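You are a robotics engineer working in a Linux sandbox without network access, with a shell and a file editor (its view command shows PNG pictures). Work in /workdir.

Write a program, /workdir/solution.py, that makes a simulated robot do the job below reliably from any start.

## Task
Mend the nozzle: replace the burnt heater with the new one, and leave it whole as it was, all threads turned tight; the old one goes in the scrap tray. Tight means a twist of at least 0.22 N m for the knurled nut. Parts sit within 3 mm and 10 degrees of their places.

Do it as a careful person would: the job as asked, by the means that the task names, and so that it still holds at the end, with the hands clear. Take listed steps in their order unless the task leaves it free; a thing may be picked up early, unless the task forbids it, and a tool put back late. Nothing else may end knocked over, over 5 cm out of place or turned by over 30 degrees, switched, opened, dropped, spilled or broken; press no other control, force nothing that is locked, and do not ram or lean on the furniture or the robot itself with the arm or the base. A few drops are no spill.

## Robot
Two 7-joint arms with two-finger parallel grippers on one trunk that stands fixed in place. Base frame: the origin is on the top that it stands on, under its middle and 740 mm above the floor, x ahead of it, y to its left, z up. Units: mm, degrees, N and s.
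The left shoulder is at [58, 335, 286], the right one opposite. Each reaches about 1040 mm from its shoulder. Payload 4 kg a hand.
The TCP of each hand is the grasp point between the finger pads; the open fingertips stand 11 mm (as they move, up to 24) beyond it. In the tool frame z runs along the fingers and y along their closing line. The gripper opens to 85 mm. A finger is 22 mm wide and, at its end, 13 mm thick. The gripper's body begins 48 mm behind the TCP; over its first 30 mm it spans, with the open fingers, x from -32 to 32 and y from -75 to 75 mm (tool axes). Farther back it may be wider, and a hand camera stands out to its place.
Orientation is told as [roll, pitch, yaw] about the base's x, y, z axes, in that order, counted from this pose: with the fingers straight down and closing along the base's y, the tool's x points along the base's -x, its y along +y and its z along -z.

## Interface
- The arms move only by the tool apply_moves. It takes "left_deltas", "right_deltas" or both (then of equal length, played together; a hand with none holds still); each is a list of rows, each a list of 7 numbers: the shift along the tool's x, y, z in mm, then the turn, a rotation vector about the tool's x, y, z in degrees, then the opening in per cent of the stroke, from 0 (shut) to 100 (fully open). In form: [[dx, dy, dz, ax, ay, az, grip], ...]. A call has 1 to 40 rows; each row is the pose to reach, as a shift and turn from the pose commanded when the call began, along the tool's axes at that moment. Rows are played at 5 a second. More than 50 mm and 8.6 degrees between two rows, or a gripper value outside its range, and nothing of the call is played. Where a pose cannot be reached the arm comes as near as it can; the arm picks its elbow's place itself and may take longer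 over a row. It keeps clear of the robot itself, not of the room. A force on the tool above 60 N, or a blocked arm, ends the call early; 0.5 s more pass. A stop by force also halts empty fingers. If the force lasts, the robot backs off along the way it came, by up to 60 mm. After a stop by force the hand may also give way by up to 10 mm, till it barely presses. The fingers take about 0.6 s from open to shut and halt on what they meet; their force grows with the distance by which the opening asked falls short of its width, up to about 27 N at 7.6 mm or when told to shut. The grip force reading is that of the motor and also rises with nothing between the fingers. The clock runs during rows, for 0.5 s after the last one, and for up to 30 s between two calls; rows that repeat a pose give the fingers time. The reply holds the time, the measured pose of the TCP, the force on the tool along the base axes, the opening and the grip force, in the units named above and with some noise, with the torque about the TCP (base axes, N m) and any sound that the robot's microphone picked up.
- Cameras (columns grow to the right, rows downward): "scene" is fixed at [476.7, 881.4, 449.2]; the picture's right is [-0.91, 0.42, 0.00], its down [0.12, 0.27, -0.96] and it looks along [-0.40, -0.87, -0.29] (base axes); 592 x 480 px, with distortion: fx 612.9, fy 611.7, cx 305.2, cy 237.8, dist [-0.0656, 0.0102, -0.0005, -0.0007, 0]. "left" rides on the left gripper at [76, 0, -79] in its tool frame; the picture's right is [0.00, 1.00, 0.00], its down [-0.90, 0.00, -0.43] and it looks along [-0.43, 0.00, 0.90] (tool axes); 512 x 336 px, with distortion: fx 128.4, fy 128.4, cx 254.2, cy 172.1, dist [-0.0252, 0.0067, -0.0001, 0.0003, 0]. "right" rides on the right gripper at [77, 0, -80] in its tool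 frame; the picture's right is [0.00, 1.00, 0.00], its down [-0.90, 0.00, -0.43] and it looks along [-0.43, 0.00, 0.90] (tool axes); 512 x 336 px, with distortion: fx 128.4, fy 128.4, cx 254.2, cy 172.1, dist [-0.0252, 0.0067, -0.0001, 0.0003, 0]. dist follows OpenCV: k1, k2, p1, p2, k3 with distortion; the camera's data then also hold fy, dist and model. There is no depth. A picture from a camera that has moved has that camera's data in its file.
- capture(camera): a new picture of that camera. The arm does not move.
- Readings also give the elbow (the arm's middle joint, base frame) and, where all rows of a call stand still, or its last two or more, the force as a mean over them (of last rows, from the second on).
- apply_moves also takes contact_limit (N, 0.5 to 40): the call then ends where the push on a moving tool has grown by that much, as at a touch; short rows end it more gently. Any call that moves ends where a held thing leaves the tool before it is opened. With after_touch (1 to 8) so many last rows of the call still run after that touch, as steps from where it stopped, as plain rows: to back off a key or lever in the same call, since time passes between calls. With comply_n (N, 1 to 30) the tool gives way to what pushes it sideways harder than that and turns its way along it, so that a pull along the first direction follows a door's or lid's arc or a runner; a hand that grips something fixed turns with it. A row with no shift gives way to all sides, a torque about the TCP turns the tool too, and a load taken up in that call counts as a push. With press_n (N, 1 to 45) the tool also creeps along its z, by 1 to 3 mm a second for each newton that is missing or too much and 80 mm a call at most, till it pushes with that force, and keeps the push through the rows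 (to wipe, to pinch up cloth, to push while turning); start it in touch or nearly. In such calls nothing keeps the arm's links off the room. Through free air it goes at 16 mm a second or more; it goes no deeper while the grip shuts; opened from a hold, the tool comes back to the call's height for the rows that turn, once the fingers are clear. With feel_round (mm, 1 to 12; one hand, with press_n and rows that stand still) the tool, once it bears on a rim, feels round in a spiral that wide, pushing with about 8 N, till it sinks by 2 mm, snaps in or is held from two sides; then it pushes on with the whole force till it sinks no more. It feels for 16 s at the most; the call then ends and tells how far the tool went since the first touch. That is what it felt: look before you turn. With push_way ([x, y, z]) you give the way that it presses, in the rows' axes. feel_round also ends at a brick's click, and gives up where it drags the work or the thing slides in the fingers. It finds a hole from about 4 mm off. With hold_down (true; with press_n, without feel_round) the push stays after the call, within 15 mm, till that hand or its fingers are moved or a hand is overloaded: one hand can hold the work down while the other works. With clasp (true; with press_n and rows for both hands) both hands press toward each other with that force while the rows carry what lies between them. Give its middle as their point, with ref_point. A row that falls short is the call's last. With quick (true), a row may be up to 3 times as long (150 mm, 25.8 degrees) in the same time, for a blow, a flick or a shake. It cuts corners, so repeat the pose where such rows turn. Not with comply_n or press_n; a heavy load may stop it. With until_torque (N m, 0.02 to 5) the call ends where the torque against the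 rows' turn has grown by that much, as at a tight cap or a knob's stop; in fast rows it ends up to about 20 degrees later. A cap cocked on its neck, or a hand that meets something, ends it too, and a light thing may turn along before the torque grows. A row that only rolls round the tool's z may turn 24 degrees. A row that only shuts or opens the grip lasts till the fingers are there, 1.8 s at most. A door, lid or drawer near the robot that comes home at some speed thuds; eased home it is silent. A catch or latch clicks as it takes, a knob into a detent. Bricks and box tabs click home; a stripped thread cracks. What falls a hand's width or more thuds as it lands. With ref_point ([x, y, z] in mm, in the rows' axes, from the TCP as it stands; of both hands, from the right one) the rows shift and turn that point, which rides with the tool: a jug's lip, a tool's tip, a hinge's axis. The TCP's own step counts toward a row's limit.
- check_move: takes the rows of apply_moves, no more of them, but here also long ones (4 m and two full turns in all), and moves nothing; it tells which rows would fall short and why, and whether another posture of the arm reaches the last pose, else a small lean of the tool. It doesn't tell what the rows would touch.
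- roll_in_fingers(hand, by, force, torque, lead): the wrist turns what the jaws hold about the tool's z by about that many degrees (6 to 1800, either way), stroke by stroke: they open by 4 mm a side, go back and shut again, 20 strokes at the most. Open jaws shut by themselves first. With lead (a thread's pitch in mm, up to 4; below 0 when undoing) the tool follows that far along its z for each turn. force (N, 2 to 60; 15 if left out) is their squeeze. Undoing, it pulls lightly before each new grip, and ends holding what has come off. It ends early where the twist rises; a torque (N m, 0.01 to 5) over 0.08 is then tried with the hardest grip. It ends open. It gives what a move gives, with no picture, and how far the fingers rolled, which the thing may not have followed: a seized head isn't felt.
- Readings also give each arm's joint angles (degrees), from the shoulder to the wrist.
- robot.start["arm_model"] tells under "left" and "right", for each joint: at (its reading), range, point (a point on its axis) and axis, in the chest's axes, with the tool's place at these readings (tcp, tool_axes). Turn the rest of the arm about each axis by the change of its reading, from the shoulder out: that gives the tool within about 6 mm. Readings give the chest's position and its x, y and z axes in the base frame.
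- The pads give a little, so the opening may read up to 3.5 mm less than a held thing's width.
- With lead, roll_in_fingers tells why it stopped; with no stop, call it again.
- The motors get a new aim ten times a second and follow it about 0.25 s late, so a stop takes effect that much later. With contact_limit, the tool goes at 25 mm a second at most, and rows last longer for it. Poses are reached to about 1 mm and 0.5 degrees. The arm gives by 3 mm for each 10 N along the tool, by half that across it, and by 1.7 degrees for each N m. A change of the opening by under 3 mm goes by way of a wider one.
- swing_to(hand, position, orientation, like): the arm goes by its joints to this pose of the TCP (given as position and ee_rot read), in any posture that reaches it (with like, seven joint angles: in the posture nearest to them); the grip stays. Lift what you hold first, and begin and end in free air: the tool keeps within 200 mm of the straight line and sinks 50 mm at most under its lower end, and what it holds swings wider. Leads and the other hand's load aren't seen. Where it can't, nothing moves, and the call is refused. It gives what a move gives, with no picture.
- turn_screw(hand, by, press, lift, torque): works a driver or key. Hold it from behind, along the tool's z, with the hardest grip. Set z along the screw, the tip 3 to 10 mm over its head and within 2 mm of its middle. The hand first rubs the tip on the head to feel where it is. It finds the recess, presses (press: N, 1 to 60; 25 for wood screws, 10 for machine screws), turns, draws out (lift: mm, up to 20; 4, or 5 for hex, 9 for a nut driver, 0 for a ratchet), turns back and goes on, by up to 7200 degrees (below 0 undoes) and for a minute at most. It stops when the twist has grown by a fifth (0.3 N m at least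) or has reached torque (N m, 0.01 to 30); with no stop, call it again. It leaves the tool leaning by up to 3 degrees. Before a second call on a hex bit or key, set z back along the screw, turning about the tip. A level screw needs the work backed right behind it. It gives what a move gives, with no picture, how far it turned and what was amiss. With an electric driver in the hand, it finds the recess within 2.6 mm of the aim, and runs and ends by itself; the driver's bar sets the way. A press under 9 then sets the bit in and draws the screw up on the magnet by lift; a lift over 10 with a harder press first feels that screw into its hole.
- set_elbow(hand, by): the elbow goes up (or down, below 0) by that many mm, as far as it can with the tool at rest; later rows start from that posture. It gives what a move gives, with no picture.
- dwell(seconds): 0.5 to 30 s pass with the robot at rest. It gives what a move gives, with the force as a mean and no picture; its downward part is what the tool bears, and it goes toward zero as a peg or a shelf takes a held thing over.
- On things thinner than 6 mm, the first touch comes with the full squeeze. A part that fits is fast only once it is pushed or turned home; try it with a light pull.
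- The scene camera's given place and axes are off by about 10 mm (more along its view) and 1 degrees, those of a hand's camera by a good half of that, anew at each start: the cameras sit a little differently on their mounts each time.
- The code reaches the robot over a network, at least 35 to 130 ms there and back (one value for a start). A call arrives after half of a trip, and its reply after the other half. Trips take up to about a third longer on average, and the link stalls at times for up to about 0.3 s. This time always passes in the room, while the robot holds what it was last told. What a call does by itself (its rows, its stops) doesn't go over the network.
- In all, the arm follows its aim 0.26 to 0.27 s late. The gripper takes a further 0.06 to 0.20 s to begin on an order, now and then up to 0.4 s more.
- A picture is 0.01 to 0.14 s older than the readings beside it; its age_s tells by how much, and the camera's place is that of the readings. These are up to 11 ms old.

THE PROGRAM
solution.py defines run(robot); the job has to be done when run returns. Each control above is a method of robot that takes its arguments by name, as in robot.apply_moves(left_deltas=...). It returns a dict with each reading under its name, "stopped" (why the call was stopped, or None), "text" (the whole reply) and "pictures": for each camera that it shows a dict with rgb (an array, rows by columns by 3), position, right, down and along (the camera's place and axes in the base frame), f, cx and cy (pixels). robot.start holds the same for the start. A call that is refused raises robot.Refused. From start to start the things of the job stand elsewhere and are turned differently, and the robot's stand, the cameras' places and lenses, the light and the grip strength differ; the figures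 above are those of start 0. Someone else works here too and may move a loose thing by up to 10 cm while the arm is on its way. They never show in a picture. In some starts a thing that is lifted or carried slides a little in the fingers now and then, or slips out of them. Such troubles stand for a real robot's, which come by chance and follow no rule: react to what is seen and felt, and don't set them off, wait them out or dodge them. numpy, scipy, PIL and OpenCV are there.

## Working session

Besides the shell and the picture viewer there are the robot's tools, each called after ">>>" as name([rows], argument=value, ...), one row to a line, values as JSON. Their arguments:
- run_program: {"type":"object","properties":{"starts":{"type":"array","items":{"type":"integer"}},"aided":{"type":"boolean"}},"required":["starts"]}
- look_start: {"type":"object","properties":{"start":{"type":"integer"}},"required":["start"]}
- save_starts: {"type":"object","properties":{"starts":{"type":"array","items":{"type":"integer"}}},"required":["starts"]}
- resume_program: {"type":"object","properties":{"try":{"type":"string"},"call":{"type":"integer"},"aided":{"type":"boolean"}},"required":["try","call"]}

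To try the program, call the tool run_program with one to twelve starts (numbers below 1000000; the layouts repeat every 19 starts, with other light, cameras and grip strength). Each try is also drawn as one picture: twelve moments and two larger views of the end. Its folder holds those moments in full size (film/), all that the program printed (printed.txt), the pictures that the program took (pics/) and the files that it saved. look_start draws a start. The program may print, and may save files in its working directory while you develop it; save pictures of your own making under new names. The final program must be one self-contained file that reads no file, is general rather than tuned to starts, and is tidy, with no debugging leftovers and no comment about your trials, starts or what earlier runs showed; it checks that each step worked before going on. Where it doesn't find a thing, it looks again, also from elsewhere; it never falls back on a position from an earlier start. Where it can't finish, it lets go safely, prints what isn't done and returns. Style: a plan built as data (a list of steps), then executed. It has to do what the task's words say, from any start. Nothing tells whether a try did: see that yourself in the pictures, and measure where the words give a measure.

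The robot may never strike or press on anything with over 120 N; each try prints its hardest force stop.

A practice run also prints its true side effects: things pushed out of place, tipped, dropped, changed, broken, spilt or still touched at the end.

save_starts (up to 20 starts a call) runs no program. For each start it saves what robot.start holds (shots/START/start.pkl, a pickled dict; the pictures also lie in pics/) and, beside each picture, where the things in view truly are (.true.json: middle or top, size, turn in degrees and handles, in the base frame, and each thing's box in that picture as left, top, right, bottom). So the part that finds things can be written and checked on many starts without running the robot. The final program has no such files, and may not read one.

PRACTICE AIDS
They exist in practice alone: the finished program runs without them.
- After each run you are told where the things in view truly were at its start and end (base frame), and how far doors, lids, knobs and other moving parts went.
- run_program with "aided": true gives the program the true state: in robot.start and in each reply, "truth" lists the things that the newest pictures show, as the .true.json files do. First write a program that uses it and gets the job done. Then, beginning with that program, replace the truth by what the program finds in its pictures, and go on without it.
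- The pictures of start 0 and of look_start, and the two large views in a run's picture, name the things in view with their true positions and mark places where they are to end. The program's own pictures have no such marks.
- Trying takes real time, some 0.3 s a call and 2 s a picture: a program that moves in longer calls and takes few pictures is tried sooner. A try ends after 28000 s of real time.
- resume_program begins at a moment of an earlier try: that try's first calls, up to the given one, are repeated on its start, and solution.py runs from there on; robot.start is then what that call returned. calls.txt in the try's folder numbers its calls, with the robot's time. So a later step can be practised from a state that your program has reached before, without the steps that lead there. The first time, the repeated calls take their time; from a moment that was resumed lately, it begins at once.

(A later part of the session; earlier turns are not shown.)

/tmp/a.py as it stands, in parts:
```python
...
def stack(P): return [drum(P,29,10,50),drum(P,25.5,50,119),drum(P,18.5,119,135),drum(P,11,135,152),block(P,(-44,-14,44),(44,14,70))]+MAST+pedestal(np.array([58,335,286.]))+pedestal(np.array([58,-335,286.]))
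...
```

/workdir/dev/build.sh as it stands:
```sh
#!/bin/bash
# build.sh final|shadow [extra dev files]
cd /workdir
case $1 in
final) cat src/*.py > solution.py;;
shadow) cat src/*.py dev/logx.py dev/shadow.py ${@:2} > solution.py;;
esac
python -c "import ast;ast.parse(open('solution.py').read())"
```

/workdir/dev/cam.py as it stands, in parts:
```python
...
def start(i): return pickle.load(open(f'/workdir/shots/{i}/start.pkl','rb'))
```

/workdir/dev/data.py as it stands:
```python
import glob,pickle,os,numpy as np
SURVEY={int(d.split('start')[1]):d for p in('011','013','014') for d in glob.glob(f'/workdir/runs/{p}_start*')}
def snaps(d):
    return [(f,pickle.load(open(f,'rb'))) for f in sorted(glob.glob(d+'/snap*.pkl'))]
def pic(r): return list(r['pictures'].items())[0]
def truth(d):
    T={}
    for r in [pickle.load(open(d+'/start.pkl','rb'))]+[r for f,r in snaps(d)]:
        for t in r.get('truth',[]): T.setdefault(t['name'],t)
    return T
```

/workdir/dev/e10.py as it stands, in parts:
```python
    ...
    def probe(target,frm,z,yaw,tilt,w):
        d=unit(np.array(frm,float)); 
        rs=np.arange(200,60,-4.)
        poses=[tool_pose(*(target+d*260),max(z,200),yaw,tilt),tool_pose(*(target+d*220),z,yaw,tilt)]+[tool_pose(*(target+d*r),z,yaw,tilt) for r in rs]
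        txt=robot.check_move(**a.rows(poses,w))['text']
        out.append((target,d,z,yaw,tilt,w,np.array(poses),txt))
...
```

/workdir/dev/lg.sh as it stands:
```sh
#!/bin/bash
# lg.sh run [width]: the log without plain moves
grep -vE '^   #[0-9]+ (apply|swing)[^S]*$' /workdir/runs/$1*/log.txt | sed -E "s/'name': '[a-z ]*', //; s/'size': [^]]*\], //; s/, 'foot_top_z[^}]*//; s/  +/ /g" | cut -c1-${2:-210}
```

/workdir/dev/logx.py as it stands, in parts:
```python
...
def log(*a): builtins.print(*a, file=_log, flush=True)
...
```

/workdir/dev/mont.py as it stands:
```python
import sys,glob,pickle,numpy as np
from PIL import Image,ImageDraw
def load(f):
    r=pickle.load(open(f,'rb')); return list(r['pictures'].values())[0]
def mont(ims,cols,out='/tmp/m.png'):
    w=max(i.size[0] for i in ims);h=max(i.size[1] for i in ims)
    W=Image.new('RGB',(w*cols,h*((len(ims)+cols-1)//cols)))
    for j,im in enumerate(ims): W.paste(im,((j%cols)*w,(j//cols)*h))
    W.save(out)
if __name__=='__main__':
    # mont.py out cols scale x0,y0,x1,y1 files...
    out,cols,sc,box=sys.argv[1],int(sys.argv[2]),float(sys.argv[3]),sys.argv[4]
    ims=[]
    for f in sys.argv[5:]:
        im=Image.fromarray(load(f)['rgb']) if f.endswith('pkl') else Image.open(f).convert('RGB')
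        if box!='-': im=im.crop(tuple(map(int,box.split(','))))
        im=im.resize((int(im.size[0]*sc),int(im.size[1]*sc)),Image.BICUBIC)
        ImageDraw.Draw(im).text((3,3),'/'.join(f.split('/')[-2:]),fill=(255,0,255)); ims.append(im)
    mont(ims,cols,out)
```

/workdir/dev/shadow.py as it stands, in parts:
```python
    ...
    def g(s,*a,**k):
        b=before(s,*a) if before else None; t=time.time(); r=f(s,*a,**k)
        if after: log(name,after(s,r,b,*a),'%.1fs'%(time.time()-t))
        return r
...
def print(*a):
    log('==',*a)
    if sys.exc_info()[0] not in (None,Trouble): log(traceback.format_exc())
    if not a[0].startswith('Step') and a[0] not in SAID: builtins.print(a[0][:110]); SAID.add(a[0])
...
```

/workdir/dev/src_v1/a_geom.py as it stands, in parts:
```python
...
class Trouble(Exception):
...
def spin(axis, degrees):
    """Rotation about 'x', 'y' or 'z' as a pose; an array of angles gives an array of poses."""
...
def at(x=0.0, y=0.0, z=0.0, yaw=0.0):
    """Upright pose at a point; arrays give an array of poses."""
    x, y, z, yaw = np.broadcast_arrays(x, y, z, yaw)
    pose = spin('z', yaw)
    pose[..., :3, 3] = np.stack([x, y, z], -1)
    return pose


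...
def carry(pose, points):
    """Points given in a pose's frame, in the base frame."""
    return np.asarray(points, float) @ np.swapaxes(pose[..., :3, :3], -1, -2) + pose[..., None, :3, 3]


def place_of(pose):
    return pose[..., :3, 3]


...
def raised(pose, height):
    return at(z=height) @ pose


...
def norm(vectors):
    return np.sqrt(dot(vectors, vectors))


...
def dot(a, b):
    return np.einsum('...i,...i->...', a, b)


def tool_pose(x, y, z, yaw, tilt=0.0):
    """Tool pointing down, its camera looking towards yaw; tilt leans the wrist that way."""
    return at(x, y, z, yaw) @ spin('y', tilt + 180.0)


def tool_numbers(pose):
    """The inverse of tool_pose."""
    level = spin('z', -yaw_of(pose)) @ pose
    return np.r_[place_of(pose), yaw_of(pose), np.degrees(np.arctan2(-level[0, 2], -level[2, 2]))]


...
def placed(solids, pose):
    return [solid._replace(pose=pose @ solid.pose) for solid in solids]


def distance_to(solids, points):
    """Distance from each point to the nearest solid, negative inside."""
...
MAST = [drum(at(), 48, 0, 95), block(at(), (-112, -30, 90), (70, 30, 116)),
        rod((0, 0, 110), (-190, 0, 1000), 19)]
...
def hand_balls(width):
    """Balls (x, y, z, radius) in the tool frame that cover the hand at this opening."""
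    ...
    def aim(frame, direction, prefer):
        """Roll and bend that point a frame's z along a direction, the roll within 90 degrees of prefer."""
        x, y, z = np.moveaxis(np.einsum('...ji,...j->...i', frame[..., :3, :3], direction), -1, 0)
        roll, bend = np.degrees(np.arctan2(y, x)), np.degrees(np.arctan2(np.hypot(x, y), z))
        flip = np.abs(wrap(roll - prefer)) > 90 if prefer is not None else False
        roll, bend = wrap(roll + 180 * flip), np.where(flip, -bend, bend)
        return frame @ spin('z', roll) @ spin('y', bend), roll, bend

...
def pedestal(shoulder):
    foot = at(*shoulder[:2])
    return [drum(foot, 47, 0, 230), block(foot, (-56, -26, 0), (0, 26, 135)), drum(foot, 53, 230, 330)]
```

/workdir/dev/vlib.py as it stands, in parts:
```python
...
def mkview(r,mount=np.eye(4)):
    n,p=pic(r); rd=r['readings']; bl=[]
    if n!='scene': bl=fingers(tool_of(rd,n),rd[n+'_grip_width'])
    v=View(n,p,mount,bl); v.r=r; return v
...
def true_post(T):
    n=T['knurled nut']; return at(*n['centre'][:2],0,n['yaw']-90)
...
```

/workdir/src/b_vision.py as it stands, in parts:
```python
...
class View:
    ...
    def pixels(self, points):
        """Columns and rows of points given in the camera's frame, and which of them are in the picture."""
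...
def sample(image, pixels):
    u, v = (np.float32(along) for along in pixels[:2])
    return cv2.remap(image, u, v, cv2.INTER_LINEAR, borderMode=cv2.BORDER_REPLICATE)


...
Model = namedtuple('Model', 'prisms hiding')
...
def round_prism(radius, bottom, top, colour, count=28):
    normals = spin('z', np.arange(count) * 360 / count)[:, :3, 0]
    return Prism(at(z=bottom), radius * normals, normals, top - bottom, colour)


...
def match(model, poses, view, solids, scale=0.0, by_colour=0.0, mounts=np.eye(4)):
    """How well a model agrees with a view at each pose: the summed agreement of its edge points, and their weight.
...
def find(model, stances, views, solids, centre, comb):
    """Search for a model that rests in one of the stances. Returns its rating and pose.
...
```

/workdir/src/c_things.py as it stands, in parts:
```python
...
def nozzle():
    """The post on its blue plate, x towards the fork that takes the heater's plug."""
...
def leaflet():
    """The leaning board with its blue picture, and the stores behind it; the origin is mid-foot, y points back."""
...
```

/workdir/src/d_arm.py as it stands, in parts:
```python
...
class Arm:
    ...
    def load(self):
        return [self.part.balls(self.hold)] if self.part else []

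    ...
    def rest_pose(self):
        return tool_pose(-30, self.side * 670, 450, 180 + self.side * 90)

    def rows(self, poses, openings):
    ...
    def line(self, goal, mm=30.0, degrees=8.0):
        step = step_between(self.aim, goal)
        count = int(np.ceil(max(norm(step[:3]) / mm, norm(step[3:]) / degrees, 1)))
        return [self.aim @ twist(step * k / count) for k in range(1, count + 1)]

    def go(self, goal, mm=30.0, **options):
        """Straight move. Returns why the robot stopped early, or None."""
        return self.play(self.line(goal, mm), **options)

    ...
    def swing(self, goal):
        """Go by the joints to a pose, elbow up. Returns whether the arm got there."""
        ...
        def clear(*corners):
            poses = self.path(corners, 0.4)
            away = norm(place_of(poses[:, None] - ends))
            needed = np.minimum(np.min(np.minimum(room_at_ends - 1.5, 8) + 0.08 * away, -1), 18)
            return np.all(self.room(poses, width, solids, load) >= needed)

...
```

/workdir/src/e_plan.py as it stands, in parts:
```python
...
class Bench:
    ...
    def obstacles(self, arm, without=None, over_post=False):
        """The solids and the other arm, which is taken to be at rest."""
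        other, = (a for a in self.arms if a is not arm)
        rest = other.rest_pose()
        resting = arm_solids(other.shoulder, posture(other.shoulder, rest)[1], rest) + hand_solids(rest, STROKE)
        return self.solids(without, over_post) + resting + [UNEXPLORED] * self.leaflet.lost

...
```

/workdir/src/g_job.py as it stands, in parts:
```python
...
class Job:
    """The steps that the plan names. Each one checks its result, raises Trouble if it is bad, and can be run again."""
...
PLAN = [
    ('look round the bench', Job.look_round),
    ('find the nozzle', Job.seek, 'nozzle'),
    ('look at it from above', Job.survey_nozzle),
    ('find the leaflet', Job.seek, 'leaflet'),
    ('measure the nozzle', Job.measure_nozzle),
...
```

```bash
cd /workdir && export OMP_NUM_THREADS=1 && cat > dev/leaf.py <<'E'
exec(open('/workdir/dev/vlib.py').read())
ROB=MAST+pedestal(np.array([58,335,286.]))+pedestal(np.array([58,-335,286.]))
L=leaflet(); _r=rating; out=[]
def rating(m,p,v,s,mount=np.eye(4)):
    r=_r(m,p,v,s,mount); out.append((round(r,2),round(_r(Model(m.prisms[:1],[]),p,v,s),2),round(_r(Model(m.prisms[1:],[]),p,v,s),2),place_of(p)[:2].round(0).tolist())); return r
dirs=[SURVEY[s] for s in sorted(SURVEY)]+sorted(glob.glob('/workdir/runs/02[34]*'))
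for d in dirs:
    S=snaps(d)[:8]; V=[mkview(r) for f,r in S]; T=truth(d); P=true_post(T)
    t=T.get('leaflet'); tp=place_of(at(*t['centre'][:2],0,t['yaw'])@at(0,-96.5,0))[:2].round(0) if t else None
    out.clear(); find(L.model,L.stances,V,ROB+placed(nozzle().shape,P),place_of(P),0)
    print(d.split('/')[-1],tp,[(float(a),float(b),float(c),p) for a,b,c,p in out])
E
python dev/leaf.py
```

```text
011_start0 [-87. 150.] [(0.25, 0.29, 0.2, [-86.0, 146.0]), (0.13, 0.18, 0.08, [161.0, -2.0]), (0.1, 0.11, 0.1, [-217.0, 7.0])]
013_start1 [315. -63.] [(0.31, 0.41, 0.21, [317.0, -63.0]), (0.14, 0.16, 0.12, [302.0, -187.0]), (0.09, 0.12, 0.06, [543.0, 339.0])]
013_start2 [ 291. -263.] [(0.32, 0.4, 0.24, [297.0, -268.0]), (0.14, 0.16, 0.12, [301.0, -223.0]), (0.13, 0.13, 0.13, [407.0, -162.0])]
013_start3 [ 347. -251.] [(0.32, 0.4, 0.23, [348.0, -250.0]), (0.14, 0.2, 0.08, [295.0, -163.0]), (0.17, 0.15, 0.18, [373.0, -108.0])]
013_start4 [ 301. -187.] [(0.32, 0.42, 0.23, [300.0, -190.0]), (0.17, 0.23, 0.08, [648.0, 557.0]), (0.12, 0.16, 0.07, [296.0, -133.0])]
013_start5 [ 423. -215.] [(0.35, 0.41, 0.28, [432.0, -207.0]), (0.12, 0.14, 0.1, [248.0, 45.0]), (0.11, 0.13, 0.09, [613.0, 526.0])]
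013_start6 [-89. 145.] [(0.25, 0.29, 0.2, [-88.0, 157.0]), (0.25, 0.29, 0.2, [-88.0, 157.0]), (0.13, 0.18, 0.08, [195.0, 16.0])]
013_start7 [-101.  138.] [(0.28, 0.34, 0.22, [-97.0, 136.0]), (0.14, 0.19, 0.09, [196.0, -31.0]), (0.13, 0.15, 0.1, [-266.0, -108.0])]
013_start8 [401. 315.] [(0.32, 0.32, 0.32, [404.0, 318.0]), (0.12, 0.15, 0.08, [164.0, 86.0]), (0.13, 0.11, 0.14, [515.0, 277.0])]
013_start9 [314. 281.] [(0.36, 0.41, 0.29, [315.0, 280.0]), (0.15, 0.23, 0.06, [230.0, 123.0]), (0.13, 0.14, 0.12, [295.0, 223.0])]
013_start10 [-130.  121.] [(0.29, 0.38, 0.19, [-127.0, 125.0]), (0.29, 0.38, 0.19, [-127.0, 125.0]), (0.13, 0.18, 0.08, [172.0, -24.0])]
014_start11 [ 251. -205.] [(0.27, 0.33, 0.21, [254.0, -197.0]), (0.14, 0.15, 0.12, [265.0, -118.0]), (0.09, 0.11, 0.08, [652.0, 38.0])]
014_start12 [-100.  304.] [(0.28, 0.33, 0.22, [-96.0, 307.0]), (0.28, 0.33, 0.22, [-96.0, 307.0]), (0.13, 0.18, 0.09, [148.0, 17.0])]
014_start13 [-125.   87.] [(0.26, 0.29, 0.23, [-119.0, 91.0]), (0.13, 0.17, 0.09, [-248.0, 459.0]), (0.14, 0.16, 0.11, [207.0, 8.0])]
014_start14 [ 287. -392.] [(0.29, 0.35, 0.23, [289.0, -384.0]), (0.13, 0.13, 0.12, [199.0, -54.0]), (0.13, 0.16, 0.1, [592.0, 375.0])]
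014_start15 [ 251. -211.] [(0.34, 0.37, 0.3, [249.0, -208.0]), (0.16, 0.26, 0.07, [179.0, -217.0]), (0.11, 0.14, 0.06, [543.0, 557.0])]
011_start16 [-211.   26.] [(0.19, 0.24, 0.14, [-206.0, 29.0]), (0.15, 0.23, 0.07, [106.0, -29.0]), (0.12, 0.17, 0.08, [-363.0, 495.0])]
014_start17 [ 321. -152.] [(0.33, 0.36, 0.29, [323.0, -149.0]), (0.13, 0.14, 0.12, [261.0, -99.0]), (0.11, 0.13, 0.08, [534.0, 534.0])]
011_start18 [ -29. -357.] [(0.3, 0.34, 0.24, [-28.0, -354.0]), (0.12, 0.16, 0.07, [361.0, -270.0]), (0.15, 0.23, 0.07, [-246.0, -141.0])]
023_start0 [-87. 150.] [(0.28, 0.3, 0.24, [-87.0, 147.0]), (0.13, 0.13, 0.13, [-230.0, 20.0]), (0.11, 0.16, 0.06, [177.0, -22.0])]
023_start2 [ 291. -263.] [(0.33, 0.4, 0.25, [297.0, -262.0]), (0.15, 0.22, 0.08, [315.0, -176.0]), (0.13, 0.13, 0.12, [542.0, -539.0])]
024_start27 [401. 315.] [(0.33, 0.38, 0.28, [402.0, 308.0]), (0.12, 0.16, 0.09, [174.0, 106.0]), (0.13, 0.12, 0.13, [568.0, -58.0])]
024_start31 [-100.  304.] [(0.23, 0.28, 0.16, [-104.0, 313.0]), (0.13, 0.16, 0.1, [-321.0, -100.0]), (0.12, 0.17, 0.07, [164.0, 21.0])]
024_start33 [ 287. -392.] [(0.33, 0.39, 0.26, [284.0, -392.0]), (0.13, 0.16, 0.1, [325.0, -173.0]), (0.11, 0.12, 0.09, [424.0, -101.0])]
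024_start35 [-211.   26.] [(0.24, 0.28, 0.2, [-216.0, 24.0]), (0.15, 0.15, 0.15, [-220.0, -139.0]), (0.14, 0.15, 0.12, [-346.0, 210.0])]
```

```bash
cd /workdir && export OMP_NUM_THREADS=1 && cat > /tmp/l2.py <<'E'
exec(open('/workdir/dev/vlib.py').read())
ims=[]
for d in ['runs/024_start35','runs/024_start31','runs/024_start27','runs/011_start16']:
    S=snaps(d)[:8]; V=[mkview(r) for f,r in S]; T=truth(d); t=T['leaflet']; P=at(*t['centre'][:2],0,t['yaw'])@at(0,-96.5,0)
    F=P@spin('x',62); g=np.stack(np.meshgrid(np.arange(-240,240,1.5),np.arange(330,-30,-1.5)),-1); pts=carry(F,np.concatenate([g,0*g[...,:1]],-1).reshape(-1,3)).reshape(g.shape[:2]+(3,))
    sc=[]
    for v in V:
        px=v.pixels(carry(np.linalg.inv(v.frame),pts)); area=px[2].mean()*abs(px[0][60,80]-px[0][180,240])*(dot(place_of(v.frame)-place_of(F),F[:3,2])>0)
        sc.append((area,Image.fromarray(sample(v.picture['rgb'],px)*px[2][...,None].astype(np.uint8))))
    ims+=[i for a,i in sorted(sc,key=lambda s:-s[0])[:4]]
mont(ims,4,'/tmp/m.png')
E
python /tmp/l2.py
```

```text
(no output)
```

View /tmp/m.png

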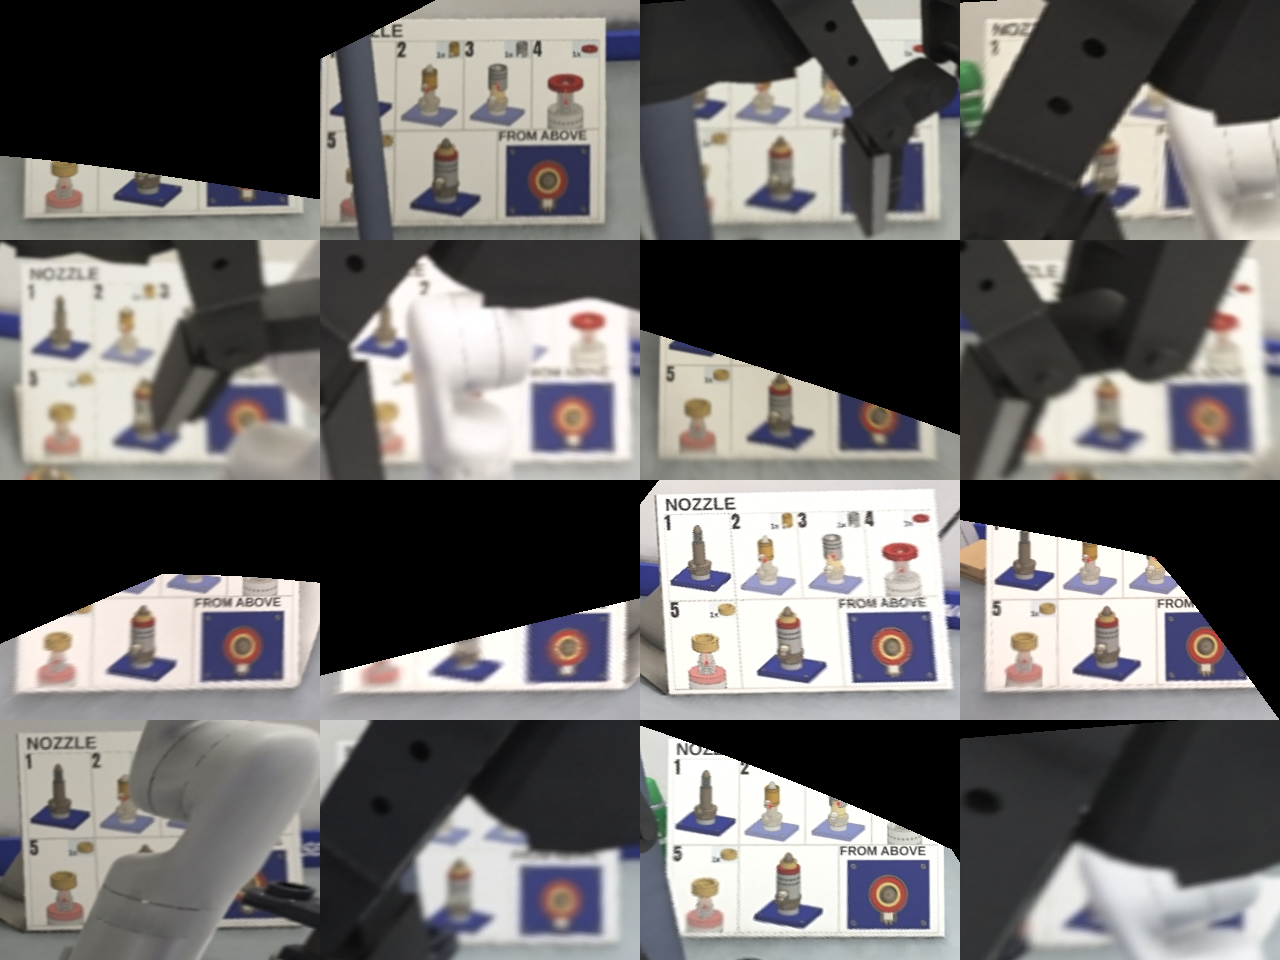

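```bash
cd /workdir && export OMP_NUM_THREADS=1 && cat > dev/leaf.py <<'E'
exec(open('/workdir/dev/vlib.py').read())
ROB=MAST+pedestal(np.array([58,335,286.]))+pedestal(np.array([58,-335,286.]))
L=leaflet(); _r=rating; out=[]
face=spin('x',62); disc=round_prism(30,0,0,'red',20); disc=disc._replace(pose=face@at(126,72,0))
M2=Model(L.model.prisms+[disc],[])
def rt(m,p,V,s,sc,bc):
    t,w=sum(match(m,p[None],v,s,sc,bc) for v in V)[:,0]; return round(float(t/(w+6)),2)
def rating(m,p,v,s,mount=np.eye(4)):
    r=_r(m,p,v,s,mount); out.append((place_of(p)[:2],[rt(m,p,v,s,1.5,.5),rt(m,p,v,s,7,.5),rt(m,p,v,s,7,.8),rt(M2,p,v,s,7,.5),rt(M2,p,v,s,7,.8)])); return r
dirs=[SURVEY[s] for s in sorted(SURVEY)]+sorted(glob.glob('/workdir/runs/02[34]*'))
TR,FA=[],[]
for d in dirs:
    S=snaps(d)[:8]; V=[mkview(r) for f,r in S]; T=truth(d); P=true_post(T)
    t=T.get('leaflet'); tp=place_of(at(*t['centre'][:2],0,t['yaw'])@at(0,-96.5,0))[:2].round(0) if t else None
    out.clear(); find(L.model,L.stances,V,ROB+placed(nozzle().shape,P),place_of(P),0)
    for p,r in out: (TR if norm(p-tp)<20 else FA).append(r)
print(len(dirs),len(TR)); print(np.sort(TR,0)[:4],np.sort(FA,0)[-4:])
E
python dev/leaf.py
```

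```text
25 28
[[0.19 0.26 0.21 0.26 0.2 ]
 [0.23 0.3  0.22 0.29 0.21]
 [0.24 0.31 0.24 0.29 0.22]
 [0.25 0.33 0.28 0.31 0.24]] [[0.15 0.23 0.17 0.23 0.15]
 [0.16 0.25 0.18 0.23 0.15]
 [0.17 0.25 0.18 0.24 0.16]
 [0.17 0.26 0.21 0.27 0.17]]
```

```bash
cd /workdir && cat > dev/p2.py <<'E'


def prelude(J):
    L,R=J.arms
    for a in J.arms:
        a.go(raised(a.aim,max(0,400-a.aim[2,3])))
    L.swing(L.rest_pose())
    R.swing(tool_pose(170,200,400,200))
    out=[]
    for x,y in [(170,250),(185,300),(150,225),(130,200),(200,335),(80,195)]:
        for yaw in range(100,341,20):
            zs=np.arange(330,59,-10.)
            poses=[tool_pose(x,y,400,200+(yaw-200)*k/4) for k in range(5)]+list(tool_pose(x,y,zs,yaw))
            t=R.robot.check_move(**R.rows(poses,63))['text']; out.append((x,y,yaw,t))
    pickle.dump((out,dict(L.readings)),open('probe.pkl','wb'))
    def raw(poses,**k):
        r=R.robot.apply_moves(**R.rows(poses,63),**k); R.readings.update(r); log(r['text'][:500]); log(tool_numbers(R.pose)); return r
    R.go(tool_pose(170,250,400,267)); R.go(tool_pose(170,250,230,267))
    raw(list(tool_pose(170,250,np.arange(225,160,-5.),267)))
    R.aim=R.pose; raw([R.aim]*3)
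    R.aim=R.pose; raw(R.line(raised(R.aim,60)))
    R.aim=R.pose; raw(R.line(tool_pose(170,250,230,330)))
    R.aim=R.pose; raw([R.aim]*3)
    raise SystemExit
Job.look_round=lambda J:prelude(J)
PLAN[0]=('probe',Job.look_round)
E
bash dev/build.sh shadow dev/p2.py
```

```text
(no output)
```

>>> run_program(starts=[8], aided=true)

```text
start 8: the program ran to its end; ended at 39 s after 89 calls; force stops 0; side effects: none; picture: runs/025_start8/film.png
truly, at the start (base frame, mm): heater middle [106.0, 26.0, 25.0], turned -134.0 degrees; heat guard middle [170.0, 250.0, 80.0], turned -90.0 degrees; clamp ring middle [170.0, 250.0, 115.0], turned -90.0 degrees; knurled nut middle [170.0, 250.0, 126.0], turned -90.0 degrees; burnt heater middle [158.0, 250.0, 75.0], turned -90.0 degrees; scrap tray top [150.0, 530.0, 4.0], turned -93.0 degrees; leaflet middle [494.0, 342.0, 133.0], turned -74.0 degrees; resin remover can middle [595.0, 630.0, 91.0], turned -78.0 degrees; scrap tray middle [150.0, 530.0, 15.0], turned -93.0 degrees
truly, at the end (base frame, mm): heater middle [106.0, 26.0, 25.0], turned -134.0 degrees; heat guard middle [170.0, 250.0, 80.0], turned -90.0 degrees; clamp ring middle [170.0, 250.0, 115.0], turned -90.0 degrees; knurled nut middle [170.0, 250.0, 126.0], turned -90.0 degrees; burnt heater middle [158.0, 250.0, 75.0], turned -90.0 degrees; scrap tray top [150.0, 530.0, 4.0], turned -93.0 degrees; scrap tray middle [150.0, 530.0, 15.0], turned -93.0 degrees; leaflet middle [494.0, 342.0, 133.0], turned -74.0 degrees
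```

```bash
cd /workdir && tail -20 runs/025_start8/log.txt | cut -c1-600; cat runs/025_start8/printed.txt | head; ls runs/025_start8
```

```text
right_finger_force: 0.1
right_joi
[169.7 250.  227.3 -67.4  -0. ]
   #89 apply r t39/88 p[169.7 250.0 227.1] r[0.0 -0.1 -67.5] F[-0.33 0.03 -0.08] T0.02 w63.5 q[72 43 -16 59 11 79 27]  
time_s: 39.0
left_position: [-29.7, 669.8, 450.0]
left_ee_rot: [0.1, 0.1, -90.0]
left_wrist_force: [0.2, -0.8, -0.1]
left_mean force: [0.11, 0.26, -0.07]
left_wrist_torque: [-0.02, 0.0, 0.02]
left_grip_width: 85.3
left_finger_force: 0.0
left_joint angles: [-99.6, 5.5, 6.4, 74.4, -0.7, 100.0, 15.8]
left_elbow: [46.9, 368.0, 705.4]
right_position: [169.7, 250.0, 227.1]
right_ee_rot: [0.0, -0.1, -67.5]
right_wrist_force: [0.1, 0.3, -0.1]
right_mean force: [-0.33, 0.03, -0.08]
right_wrist_torque: [-
[169.7 250.  227.1 -67.5  -0.1]
calls.txt
film
film.png
log.txt
pics
printed.txt
probe.pkl
solution.py
start.pkl
states.pkl
```

```bash
cd /workdir && grep -v "check (" runs/025_start8/log.txt | grep -vE "^(left|right|chest|time)" | cut -c1-260; python - <<'E'
import pickle
o,rd=pickle.load(open('runs/025_start8/probe.pkl','rb'))
for x,y,yaw,t in o[:26]: print(x,y,yaw,t[:330].replace('\n',' | '))
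E
tail -8 runs/025_start8/calls.txt
```

```text
== Step 1: probe.
   #1 apply l t1/1 p[403.6 470.6 399.9] r[0.0 -0.1 0.0] F[0.0 -0.1 -0.6] T-0.01 w85.3 q[9 8 38 82 -5 91 -152]  
   #2 apply r t2/2 p[369.6 58.4 399.6] r[0.1 0.0 0.0] F[0.4 0.7 0.0] T0.03 w85.1 q[51 26 0 56 0 98 129]  
   #3 swing l t12/10 p[-29.8 669.7 450.0] r[0.1 0.1 -90.0] F[-0.8 -0.1 0.5] T0.04 w85.3 q[-100 6 6 74 -1 100 16]  
   #4 swing r t22/19 p[170.0 200.5 399.7] r[-0.1 -0.2 -159.9] F[-0.9 -0.9 0.1] T-0.02 w85.1 q[79 34 2 42 -1 104 -57]  
   #83 apply r t29/78 p[169.8 249.0 400.1] r[0.0 0.0 -93.1] F[-1.4 0.8 0.0] T0.00 w85.1 q[78 47 -8 18 6 115 6]  
   #84 apply r t31/80 p[170.8 250.5 229.6] r[0.0 -0.1 -93.1] F[-0.1 0.1 0.3] T-0.01 w85.1 q[75 43 -10 58 6 80 4]  
   #85 apply r t34/83 p[170.3 249.5 164.6] r[0.0 -0.1 -93.1] F[0.4 0.4 -0.7] T0.04 w63.5 q[75 45 -9 66 7 70 3]  
[170.3 249.5 164.6 -93.1  -0.1]
   #86 apply r t36/84 p[170.2 249.6 165.1] r[0.0 -0.1 -93.1] F[-0.23 0.0 0.25] T0.05 w63.5 q[75 45 -9 66 7 70 3]  
[170.2 249.6 165.1 -93.1  -0.1]
   #87 apply r t36/86 p[169.4 248.5 226.3] r[0.0 0.0 -93.1] F[0.1 0.1 -0.9] T-0.01 w63.5 q[75 42 -10 60 7 79 4]  
[169.4 248.5 226.3 -93.1  -0. ]
   #88 apply r t38/87 p[169.7 250.0 227.3] r[0.0 0.0 -67.4] F[-0.2 -0.5 -0.2] T0.00 w63.5 q[72 43 -16 59 11 79 27]  
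[169.7 250.  227.3 -67.4  -0. ]
   #89 apply r t39/88 p[169.7 250.0 227.1] r[0.0 -0.1 -67.5] F[-0.33 0.03 -0.08] T0.02 w63.5 q[72 43 -16 59 11 79 27]  
[169.7 250.  227.1 -67.5  -0.1]
170 250 100 every row is in reach
170 250 120 every row is in reach
170 250 140 every row is in reach
170 250 160 every row is in reach
170 250 180 every row is in reach
170 250 200 every row is in reach
170 250 220 right hand would fall short: row 12, 13, 14, 15, 16, 17, 18, 19, 20, 21, 22, 23, 24, 25, 26, 27, 28, 29, 30, 31, 32, 33 (row 12: the arm would meet the other arm; short by 9.0 mm and 0.0 degrees; another posture of the arm reaches the last pose)
170 250 240 right hand would fall short: row 12, 13, 14, 15, 16, 17, 18, 19, 20, 21, 22, 23, 24, 25, 26, 27, 28, 29, 30, 31, 32, 33 (row 12: the arm would meet the other arm; short by 5.0 mm and 0.0 degrees; another posture of the arm reaches the last pose)
170 250 260 every row is in reach
170 250 280 right hand would fall short: row 21, 22, 23, 24, 25, 26, 27, 28, 29, 30, 31, 32, 33 (row 21: the arm would meet the other arm; short by 7.0 mm and 0.0 degrees; another posture of the arm reaches the last pose)
170 250 300 right hand would fall short: row 15, 16, 17, 18, 19, 20, 21, 22, 23, 24, 25, 26, 27, 28, 29, 30, 31, 32, 33 (row 15: the arm would meet the other arm; short by 4.0 mm and 0.0 degrees; no clear posture reaches the last pose from here; it does with the tool turned by [-8.0, 13.0, 0.0] degrees about the base axes)
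170 250 320 right hand would fall short: row 15, 16, 17, 18, 19, 20, 21, 22, 23, 24, 25, 26, 27, 28, 29, 30, 31, 32, 33 (row 15: the arm would meet the other arm; short by 8.0 mm and 0.0 degrees; no clear posture reaches the last pose from here; it does with the tool turned by [-1.0, 15.0, 0.0] degrees about the base axes)
170 250 340 right hand would fall short: row 16, 17, 18, 19, 20, 21, 22, 23, 24, 25, 26, 27, 28, 29, 30, 31, 32, 33 (row 16: the arm would meet the other arm; short by 8.0 mm and 0.0 degrees; no clear posture reaches the last pose from here; it does with the tool turned by [5.0, 14.0, 0.0] degrees about the base axes)
185 300 100 right hand would fall short: row 1, 2, 3, 4, 5, 6 (row 1: joint 6 at its end (1 is at the shoulder); short by 46.0 mm and 0.0 degrees; another posture of the arm reaches the last pose)
185 300 120 right hand would fall short: row 1, 2, 3, 4, 5, 6 (row 1: joint 6 at its end (1 is at the shoulder); short by 46.0 mm and 0.0 degrees; another posture of the arm reaches the last pose)
185 300 140 right hand would fall short: row 1, 2, 3, 4, 5, 6 (row 1: joint 6 at its end (1 is at the shoulder); short by 46.0 mm and 0.0 degrees; another posture of the arm reaches the last pose)
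185 300 160 right hand would fall short: row 1, 2, 3, 4, 5, 6 (row 1: joint 6 at its end (1 is at the shoulder); short by 46.0 mm and 0.0 degrees; another posture of the arm reaches the last pose)
185 300 180 right hand would fall short: row 1, 2, 3, 4, 5, 6 (row 1: joint 6 at its end (1 is at the shoulder); short by 46.0 mm and 0.0 degrees; another posture of the arm reaches the last pose)
185 300 200 right hand would fall short: row 1, 2, 3, 4, 5, 6 (row 1: joint 6 at its end (1 is at the shoulder); short by 46.0 mm and 0.0 degrees; another posture of the arm reaches the last pose)
185 300 220 right hand would fall short: row 1, 2, 3, 4, 5, 6 (row 1: joint 6 at its end (1 is at the shoulder); short by 46.0 mm and 0.0 degrees; another posture of the arm reaches the last pose)
185 300 240 right hand would fall short: row 1, 2, 3, 4, 5, 6, 11, 12, 13, 14, 15, 16, 17, 18, 19, 20, 21, 22, 23, 24, 25, 26, 27, 28, 29, 30, 31, 32, 33 (row 1: joint 6 at its end (1 is at the shoulder); short by 46.0 mm and 0.0 degrees; no clear posture reaches the last pose from here; it does with the tool turned by [8.0, 13.0, 0.0] degr
185 300 260 right hand would fall short: row 1, 2, 3, 4, 5, 6, 10, 11, 12, 13, 14, 15, 16, 17, 18, 19, 20, 21, 22, 23, 24, 25, 26, 27, 28, 29, 30, 31, 32, 33 (row 1: joint 6 at its end (1 is at the shoulder); short by 46.0 mm and 0.0 degrees; no clear posture reaches the last pose from here; it does with the tool turned by [3.0, 15.0, 0.0] 
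185 300 280 right hand would fall short: row 1, 2, 3, 4, 5, 6, 22, 23, 24, 25, 26, 27, 28, 29, 30, 31, 32, 33 (row 1: joint 6 at its end (1 is at the shoulder); short by 46.0 mm and 0.0 degrees; another posture of the arm reaches the last pose)
185 300 300 right hand would fall short: row 1, 2, 3, 4, 5, 6, 19, 20, 21, 22, 23, 24, 25, 26, 27, 28, 29, 30, 31, 32, 33 (row 1: joint 6 at its end (1 is at the shoulder); short by 46.0 mm and 0.0 degrees; no clear posture reaches the last pose from here; it does with the tool turned by [4.0, 14.0, 0.0] degrees about the base axes)
185 300 320 right hand would fall short: row 1, 2, 3, 4, 5, 6, 15, 16, 17, 18, 19, 20, 21, 22, 23, 24, 25, 26, 27, 28, 29, 30, 31, 32, 33 (row 1: joint 6 at its end (1 is at the shoulder); short by 46.0 mm and 0.0 degrees; no clear posture reaches the last pose from here; it does with the tool turned by [-1.0, 15.0, 0.0] degrees about the b
185 300 340 right hand would fall short: row 1, 2, 3, 4, 5, 6, 14, 15, 16, 17, 18, 19, 20, 21, 22, 23, 24, 25, 26, 27, 28, 29, 30, 31, 32, 33 (row 1: joint 6 at its end (1 is at the shoulder); short by 46.0 mm and 0.0 degrees; no clear posture reaches the last pose from here; it does with the tool turned by [5.0, 14.0, 0.0] degrees about th
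82 26.8 s check_move
83 29.3 s apply_moves
84 31.1 s apply_moves
85 34.3 s apply_moves
86 35.5 s apply_moves
87 36.5 s apply_moves
88 37.9 s apply_moves
89 39.0 s apply_moves
```

```bash
cd /workdir && export OMP_NUM_THREADS=1 && cat > dev/selfc.py <<'E'
exec(open('/workdir/dev/vlib.py').read())
import re
o,rd=pickle.load(open('runs/025_start8/probe.pkl','rb'))
class R: start=pickle.load(open('runs/025_start8/start.pkl','rb'))
J=Job(R); L,A=J.arms; J.bench.leaflet.lost=False; J.bench.leaflet.pose=at(5000)
S=J.bench.obstacles(A); zs=np.arange(330,59,-10.)
for x,y,yaw,t in o:
    rows=[int(k) for k in re.findall(r'\d+',t.split('(')[0])]; rows=[k-6 for k in rows if k>7]
    P=tool_pose(x,y,zs,yaw); hb=hand_balls(63); g=distance_to(S,carry(P,hb[:,:3]))-hb[:,3]; m=g.min(1)
    k=rows[0] if rows else len(zs)
    print(x,y,yaw,'free min %.0f'%m[:k].min(initial=99),('BLOCK z%d margin %.0f ball %s'%(zs[k],m[k],hb[g[k].argmin()].round(0)) if rows else ''), t[t.find('(row'):][:45] if rows else '')
E
python dev/selfc.py
```

```text
170 250 100 free min 23  
170 250 120 free min 25  
170 250 140 free min 20  
170 250 160 free min 22  
170 250 180 free min 30  
170 250 200 free min 12  
170 250 220 free min 3 BLOCK z270 margin 0 ball [  0. -57. -64.  29.] (row 12: the arm would meet the other arm; sh
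170 250 240 free min 1 BLOCK z270 margin -2 ball [  0. -57. -64.  29.] (row 12: the arm would meet the other arm; sh
170 250 260 free min 7  
170 250 280 free min 8 BLOCK z180 margin 8 ball [ 80. -14. -90.  22.] (row 21: the arm would meet the other arm; sh
170 250 300 free min -10 BLOCK z240 margin -14 ball [ 80. -14. -90.  22.] (row 15: the arm would meet the other arm; sh
170 250 320 free min -13 BLOCK z240 margin -19 ball [ 80. -14. -90.  22.] (row 15: the arm would meet the other arm; sh
170 250 340 free min -19 BLOCK z230 margin -19 ball [ 80.  14. -90.  22.] (row 16: the arm would meet the other arm; sh
185 300 100 free min -2  
185 300 120 free min 14  
185 300 140 free min 18  
185 300 160 free min 13  
185 300 180 free min 14  
185 300 200 free min 21  
185 300 220 free min 7  
185 300 240 free min -3 BLOCK z280 margin -3 ball [  0. -57. -64.  29.] (row 1: joint 6 at its end (1 is at the shoul
185 300 260 free min -5 BLOCK z290 margin -5 ball [  0. -57. -64.  29.] (row 1: joint 6 at its end (1 is at the shoul
185 300 280 free min -2 BLOCK z170 margin -2 ball [  0. -57. -64.  29.] (row 1: joint 6 at its end (1 is at the shoul
185 300 300 free min 5 BLOCK z200 margin 4 ball [  52.  -22. -168.   26.] (row 1: joint 6 at its end (1 is at the shoul
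185 300 320 free min -18 BLOCK z240 margin -19 ball [ 80. -14. -90.  22.] (row 1: joint 6 at its end (1 is at the shoul
185 300 340 free min -22 BLOCK z250 margin -23 ball [ 80. -14. -90.  22.] (row 1: joint 6 at its end (1 is at the shoul
150 225 100 free min 30  
150 225 120 free min 23  
150 225 140 free min 23  
150 225 160 free min 29  
150 225 180 free min 20  
150 225 200 free min 5  
150 225 220 free min -0 BLOCK z250 margin -0 ball [  0. -57. -64.  29.] (row 14: the arm would meet the other arm; sh
150 225 240 free min 5  
150 225 260 free min 13  
150 225 280 free min -6 BLOCK z210 margin -6 ball [ 80. -14. -90.  22.] (row 18: the arm would meet the other arm; sh
150 225 300 free min -18 BLOCK z230 margin -18 ball [ 80. -14. -90.  22.] (row 16: the arm would meet the other arm; sh
150 225 320 free min -18 BLOCK z230 margin -18 ball [ 80.  14. -90.  22.] (row 16: the arm would meet the other arm; sh
150 225 340 free min -7 BLOCK z160 margin -7 ball [ 80.  14. -90.  22.] (row 23: the arm would meet the other arm; sh
130 200 100 free min 34  
130 200 120 free min 32  
130 200 140 free min 35  
130 200 160 free min 36  
130 200 180 free min 19  
130 200 200 free min 10  
130 200 220 free min 11  
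130 200 240 free min 22  
130 200 260 free min 11  
130 200 280 free min -6 BLOCK z200 margin -6 ball [ 80. -14. -90.  22.] (row 19: the arm would meet the other arm; sh
130 200 300 free min -7 BLOCK z210 margin -7 ball [ 80.  14. -90.  22.] (row 18: the arm would meet the other arm; sh
130 200 320 free min -5  
130 200 340 free min 15  
200 335 100 free min 7 BLOCK z310 margin 6 ball [  0.  57. -64.  29.] (row 1: joint 6 at its end (1 is at the shoul
200 335 120 free min 18 BLOCK z310 margin 17 ball [  0.  57. -64.  29.] (row 1: joint 6 at its end (1 is at the shoul
200 335 140 free min 35 BLOCK z310 margin 35 ball [  0.  57. -64.  29.] (row 1: joint 6 at its end (1 is at the shoul
200 335 160 free min 31 BLOCK z310 margin 31 ball [ -38.    0. -100.   25.] (row 1: joint 6 at its end (1 is at the shoul
200 335 180 free min 29 BLOCK z310 margin 28 ball [ -38.    0. -100.   25.] (row 1: joint 6 at its end (1 is at the shoul
200 335 200 free min 33 BLOCK z310 margin 32 ball [ -38.    0. -100.   25.] (row 1: joint 6 at its end (1 is at the shoul
200 335 220 free min 32 BLOCK z310 margin 32 ball [  0. -57. -64.  29.] (row 1: joint 6 at its end (1 is at the shoul
200 335 240 free min 15 BLOCK z310 margin 15 ball [  0. -57. -64.  29.] (row 1: joint 6 at its end (1 is at the shoul
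200 335 260 free min 6 BLOCK z310 margin 5 ball [  0. -57. -64.  29.] (row 1: joint 6 at its end (1 is at the shoul
200 335 280 free min 7 BLOCK z310 margin 6 ball [  0. -57. -64.  29.] (row 1: joint 6 at its end (1 is at the shoul
200 335 300 free min 18 BLOCK z310 margin 17 ball [  0. -57. -64.  29.] (row 1: joint 6 at its end (1 is at the shoul
200 335 320 free min 6 BLOCK z310 margin 6 ball [ 80. -14. -90.  22.] (row 1: joint 6 at its end (1 is at the shoul
200 335 340 free min -10 BLOCK z310 margin -10 ball [ 80. -14. -90.  22.] (row 1: joint 6 at its end (1 is at the shoul
80 195 100 free min 21  
80 195 120 free min 24  
80 195 140 free min 26  
80 195 160 free min 9  
80 195 180 free min -1  
80 195 200 free min -0  
80 195 220 free min 11  
80 195 240 free min 1  
80 195 260 free min -17 BLOCK z220 margin -17 ball [ 80. -14. -90.  22.] (row 17: the arm would meet the other arm; sh
80 195 280 free min -11 BLOCK z240 margin -17 ball [ 80.  14. -90.  22.] (row 15: the arm would meet the other arm; sh
80 195 300 free min -9 BLOCK z250 margin -10 ball [ 80.  14. -90.  22.] (row 14: the arm would meet the other arm; sh
80 195 320 free min 5  
80 195 340 free min 9  
```

```bash
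cd /workdir && cat dev/ed.py; for s in 31 35; do bash dev/lg.sh 024_start$s 170 | grep -v "^stroke" | sed -n '/Step 8/,$p' | grep -vE "snap|touch|next_move|^confirm True" ; done; grep -h "^stroke" runs/024_start31/log.txt | tail -5
```

```text
def sub(f,a,b,n=1):
    f='/workdir/'+f; s=open(f).read(); assert s.count(a)>=1,(f,a); assert n==0 or s.count(a)==n,(f,a,s.count(a)); open(f,'w').write(s.replace(a,b))
def between(f,a,b,new):
    f='/workdir/'+f; s=open(f).read(); i=s.index(a); j=s.index(b,i) if b else len(s); open(f,'w').write(s[:i]+new+s[j:])
== Step 8: unscrew the nut and set it aside.
move_from_hand right bench score 122 put [ 165. 17.6 24.7 -140. -0. ] 0.2s
check_hold nut at [167.2 17.1 68.9] err [ 0.2 0.1 -0.6] yaw -3.9 tilt 0.4/1 change [-0. -0. 0. 0. 0. 0.] [0.43, 0.4] 1.0s
lower nut above -1.0 5.0s
== Step 9: set the clamp ring aside.
check_hold ring at [-15.6 198.3 68.2] err [ 0.4 0.3 -0.3] yaw 0.4 tilt 0.4/0 change [-0. 0. 0. -0. -0. -0.] [0.63, 0.6] 1.2s
lower ring above 0.1 7.2s
== Step 10: set the heat guard aside.
check_hold guard at [119.1 -17.6 71.3] err [ 1.1 -0.6 0.3] yaw 0.3 tilt 0.3/0 change [-0. 0. 0. -0. -0. -0.] [0.33, 0.29] 1.1s
lower guard above 0.2 5.5s
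== Step 11: put the burnt heater in the scrap tray.
check_hold burnt heater at [ 98.8 -130.3 73.1] err [0.3 0.7 0.1] yaw 0.3 tilt 0.5/1 change [ 0. 0. 0. 0. -0. 0.] [0.45, 0.46] 1.3s
lower burnt heater above -0.0 5.4s
== Step 12: fit the new heater.
with_plug new heater at [197.1 116.8 -0. ] err [ 0.3 -1. -0. ] yaw -1.2 tilt 0.0/0 0.2s
with_plug new heater at [ 80. 147.1 164.4] err [-0.5 -0.5 -0.6] yaw -3.7 tilt 0.5/0 0.2s
check_hold new heater at [ 80. 147.1 164.4] err [-0.5 -0.5 -0.6] yaw -3.7 tilt 0.5/0 change [-0. -0. 0. -0. 0. -2.2] [0.53, 0.52] 1.3s
lower new heater above 9.8 9.4s
with_plug new heater at [ 79.9 149.4 61.3] err [-0.6 0.2 -0.7] yaw -0.5 tilt 0.3/0 0.2s
check_hold new heater at [ 79.9 149.4 61.3] err [-0.6 0.2 -0.7] yaw -0.5 tilt 0.3/0 change [-0. -0. 0. 0. 0. 3.5] [0.37, 0.37] 1.3s
lower new heater above 0.3 3.7s
with_plug new heater at [ 80.4 149.3 50. ] err [-0.1 -0.5 -0. ] yaw 0.4 tilt 0.0/0 0.2s
sits_home True new heater at [ 80.4 149.3 50. ] err [-0.1 -0.5 -0. ] yaw 0.4 tilt 0.0/0 9.5s
== Step 13: refit the heat guard.
check_hold guard at [ 81. 147.9 164.5] err [ 0. -0.1 0.5] yaw 0.2 tilt 0.3/0 change [ 0. -0. 0. -0. 0. 0.] [0.49, 0.49] 1.2s
lower guard above 49.2 5.6s
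check_hold guard at [ 80.4 147.7 103.1] err [-0.6 -0.3 0.1] yaw 0.2 tilt 0.3/0 change [-0. 0. 0. 0. 0. -0.] [0.54, 0.54] 1.2s
lower guard above -0.1 6.9s
sits_home True guard at [ 80.4 149.3 50. ] err [ 0.4 1.3 -0. ] yaw 0.3 tilt 0.0/0 9.4s
== Step 14: refit the clamp ring.
check_hold ring at [ 82.4 149.5 163.7] err [-0.6 -0.5 0.2] yaw -0.6 tilt 0.1/0 change [-0. 0. -0. -0. -0. 0.] [0.59, 0.6] 1.2s
lower ring above -0.3 6.5s
sits_home True ring at [ 80.4 149.3 110. ] err [-0.6 -0.7 -0.5] yaw -1.7 tilt 0.0/0 8.4s
== Step 15: screw the nut on tight.
check_hold nut at [ 78.9 150.4 164.4] err [-0.1 0.4 -0.1] yaw -4.1 tilt 0.2/0 change [ 0. 0. -0. 0. 0. 0.] [0.42, 0.39] 1.1s
lower nut above -0.2 3.3s
sits_home True nut at [ 80.4 149.3 125.1] err [ 0.4 -0.7 0.6] yaw 136.3 tilt 0.0/0 7.0s
 #355 apply r t1347/2048 p[80.0 149.9 143.1] r[0.1 0.0 -15.1] F[0.9 -0.9 -0.5] T-0.21 w35.8 q[51 52 -68 92 51 71 36] STOP 7: the torque grew by the amount asked 
 #357 apply r t1354/2063 p[80.1 149.9 143.8] r[0.3 0.2 -13.9] F[-1.0 -0.2 0.7] T-0.09 w35.6 q[50 56 -74 92 56 75 33] STOP 13: the torque grew by the amount asked 
== Step 16: take the hands away.
== The nozzle is mended.
== Step 8: unscrew the nut and set it aside.
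move_from_hand right bench score 125 put [ -6.7 221.1 24.7 40. -0. ] 0.7s
 #143 set_e r t636/976 p[-5.9 222.4 94.5] r[0.0 -0.1 39.9] F[-1.0 0.2 -0.7] T0.03 w35.7 q[88 46 -17 79 15 56 112] 
check_hold nut at [ -6.9 221.5 62.4] err [-0.9 -0.5 1.9] yaw -5.1 tilt 0.1/1 change [-0.5 0.1 -7.4 0. 0. 0. ] [0.46, 0.29] 1.4s
lower nut above 1.5 6.3s
== Step 9: set the clamp ring aside.
check_hold ring at [136.8 76.4 71.1] err [-0.2 -0.6 -0.4] yaw 0.2 tilt 0.1/0 change [-0. 0. 0. 0. 0. 0.] [0.59, 0.6] 1.3s
lower ring above -0.3 5.5s
== Step 10: set the heat guard aside.
check_hold guard at [-138.1 -93.7 70.8] err [-0.1 0.3 -0.2] yaw 0.2 tilt 0.2/0 change [ 0. 0. 0. -0. -0. 0.] [0.39, 0.4] 1.4s
lower guard above 0.3 6.3s
== Step 11: put the burnt heater in the scrap tray.
check_hold burnt heater at [ 49.5 -179.4 73.5] err [ 0.6 0.4 -0.5] yaw -3.7 tilt 0.1/1 change [-0. -0. -0. -0. -0. -0.] [0.48, 0.49] 1.9s
lower burnt heater above 0.2 7.9s
== Step 12: fit the new heater.
with_plug new heater at [173.3 178.3 0. ] err [-1.1 0.9 0. ] yaw 5.3 tilt 0.0/0 0.3s
with_plug new heater at [ 28.2 99.4 163.1] err [-1.3 -0.8 0.1] yaw 16.0 tilt 0.3/0 0.2s
check_hold new heater at [ 28.2 99.4 163.1] err [-1.3 -0.8 0.1] yaw 16.0 tilt 0.3/0 change [0. 0. 0. 0. 0. 9.8] [0.46, 0.46] 1.7s
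lower new heater above 16.3 8.4s
with_plug new heater at [29. 99.2 55.3] err [-1. -1.1 -6.7] yaw -2.1 tilt 0.3/1 0.2s
check_hold new heater at [29. 99.2 55.3] err [-1. -1.1 -6.7] yaw -2.1 tilt 0.3/1 change [ -0.2 -0.3 -13.1 0.5 -0.2 -19.3] [0.35, 0.27] 1.6s
lower new heater above -4.3 3.6s
with_plug new heater at [ 29.2 100.7 50. ] err [-1.3 1.1 0. ] yaw -0.2 tilt 0.0/0 0.2s
sits_home True new heater at [ 29.2 100.7 50. ] err [-1.3 1.1 0. ] yaw -0.2 tilt 0.0/0 9.9s
== Step 13: refit the heat guard.
check_hold guard at [ 29.1 99.2 161.9] err [ 0.1 0.2 -0.1] yaw 0.4 tilt 0.1/0 change [ 0. 0. 0. -0. -0. 0.] [0.45, 0.46] 1.5s
lower guard above 1.0 9.9s
sits_home True guard at [ 29.2 100.7 50. ] err [-0.8 -1.3 0. ] yaw -3.7 tilt 0.0/0 9.3s
== Step 14: refit the clamp ring.
check_hold ring at [ 26.3 101.8 163. ] err [-0.7 -0.2 0.5] yaw 0.2 tilt 0.2/0 change [-0. -0. -0. -0. 0. -0.] [0.61, 0.59] 1.3s
lower ring above 0.3 6.3s
sits_home True ring at [ 29.2 100.7 110. ] err [-0.8 0.7 -0.5] yaw -15.7 tilt 0.0/0 8.5s
== Step 15: screw the nut on tight.
check_hold nut at [ 30.2 100.7 164.1] err [-0.8 -0.3 -0.4] yaw -4.8 tilt 0.1/0 change [ 0. 0. 0. 0. 0. -0.] [0.49, 0.5] 1.1s
lower nut above 9.3 3.1s
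check_hold nut at [ 30.4 100.1 136.9] err [-0.6 0.1 -0.6] yaw -4.8 tilt 0.1/0 change [-0. 0. 0. 0. 0. 0.] [0.47, 0.48] 1.2s
lower nut above -0.2 2.9s
sits_home True nut at [ 29.2 100.7 125.1] err [-0.8 0.7 0.6] yaw -24.7 tilt 0.0/0 6.8s
 #288 apply r t970/1433 p[29.9 100.1 143.3] r[-0.1 0.2 -32.0] F[0.6 0.0 -0.2] T-0.17 w36.0 q[50 63 -89 102 64 83 -3] STOP 10: the torque grew by the amount asked 
 #290 apply r t974/1441 p[29.1 100.2 143.7] r[0.0 0.1 -10.6] F[0.2 -0.1 -0.9] T-0.13 w36.9 q[51 65 -91 102 65 86 17] STOP 3: the torque grew by the amount asked 
== Step 16: take the hands away.
 #295 set_e r t991/1459 p[-28.1 -668.7 450.6] r[-0.1 -0.1 90.1] F[-0.2 0.7 1.3] T-0.01 w85.2 q[-146 10 -52 73 8 101 6] 
== The nozzle is mended.
stroke undone 389 False 16.5s
stroke undone 209 False 13.5s
stroke undone 32 False 26.7s
stroke undone 17 True 13.1s
stroke undone 3 True 15.1s
```

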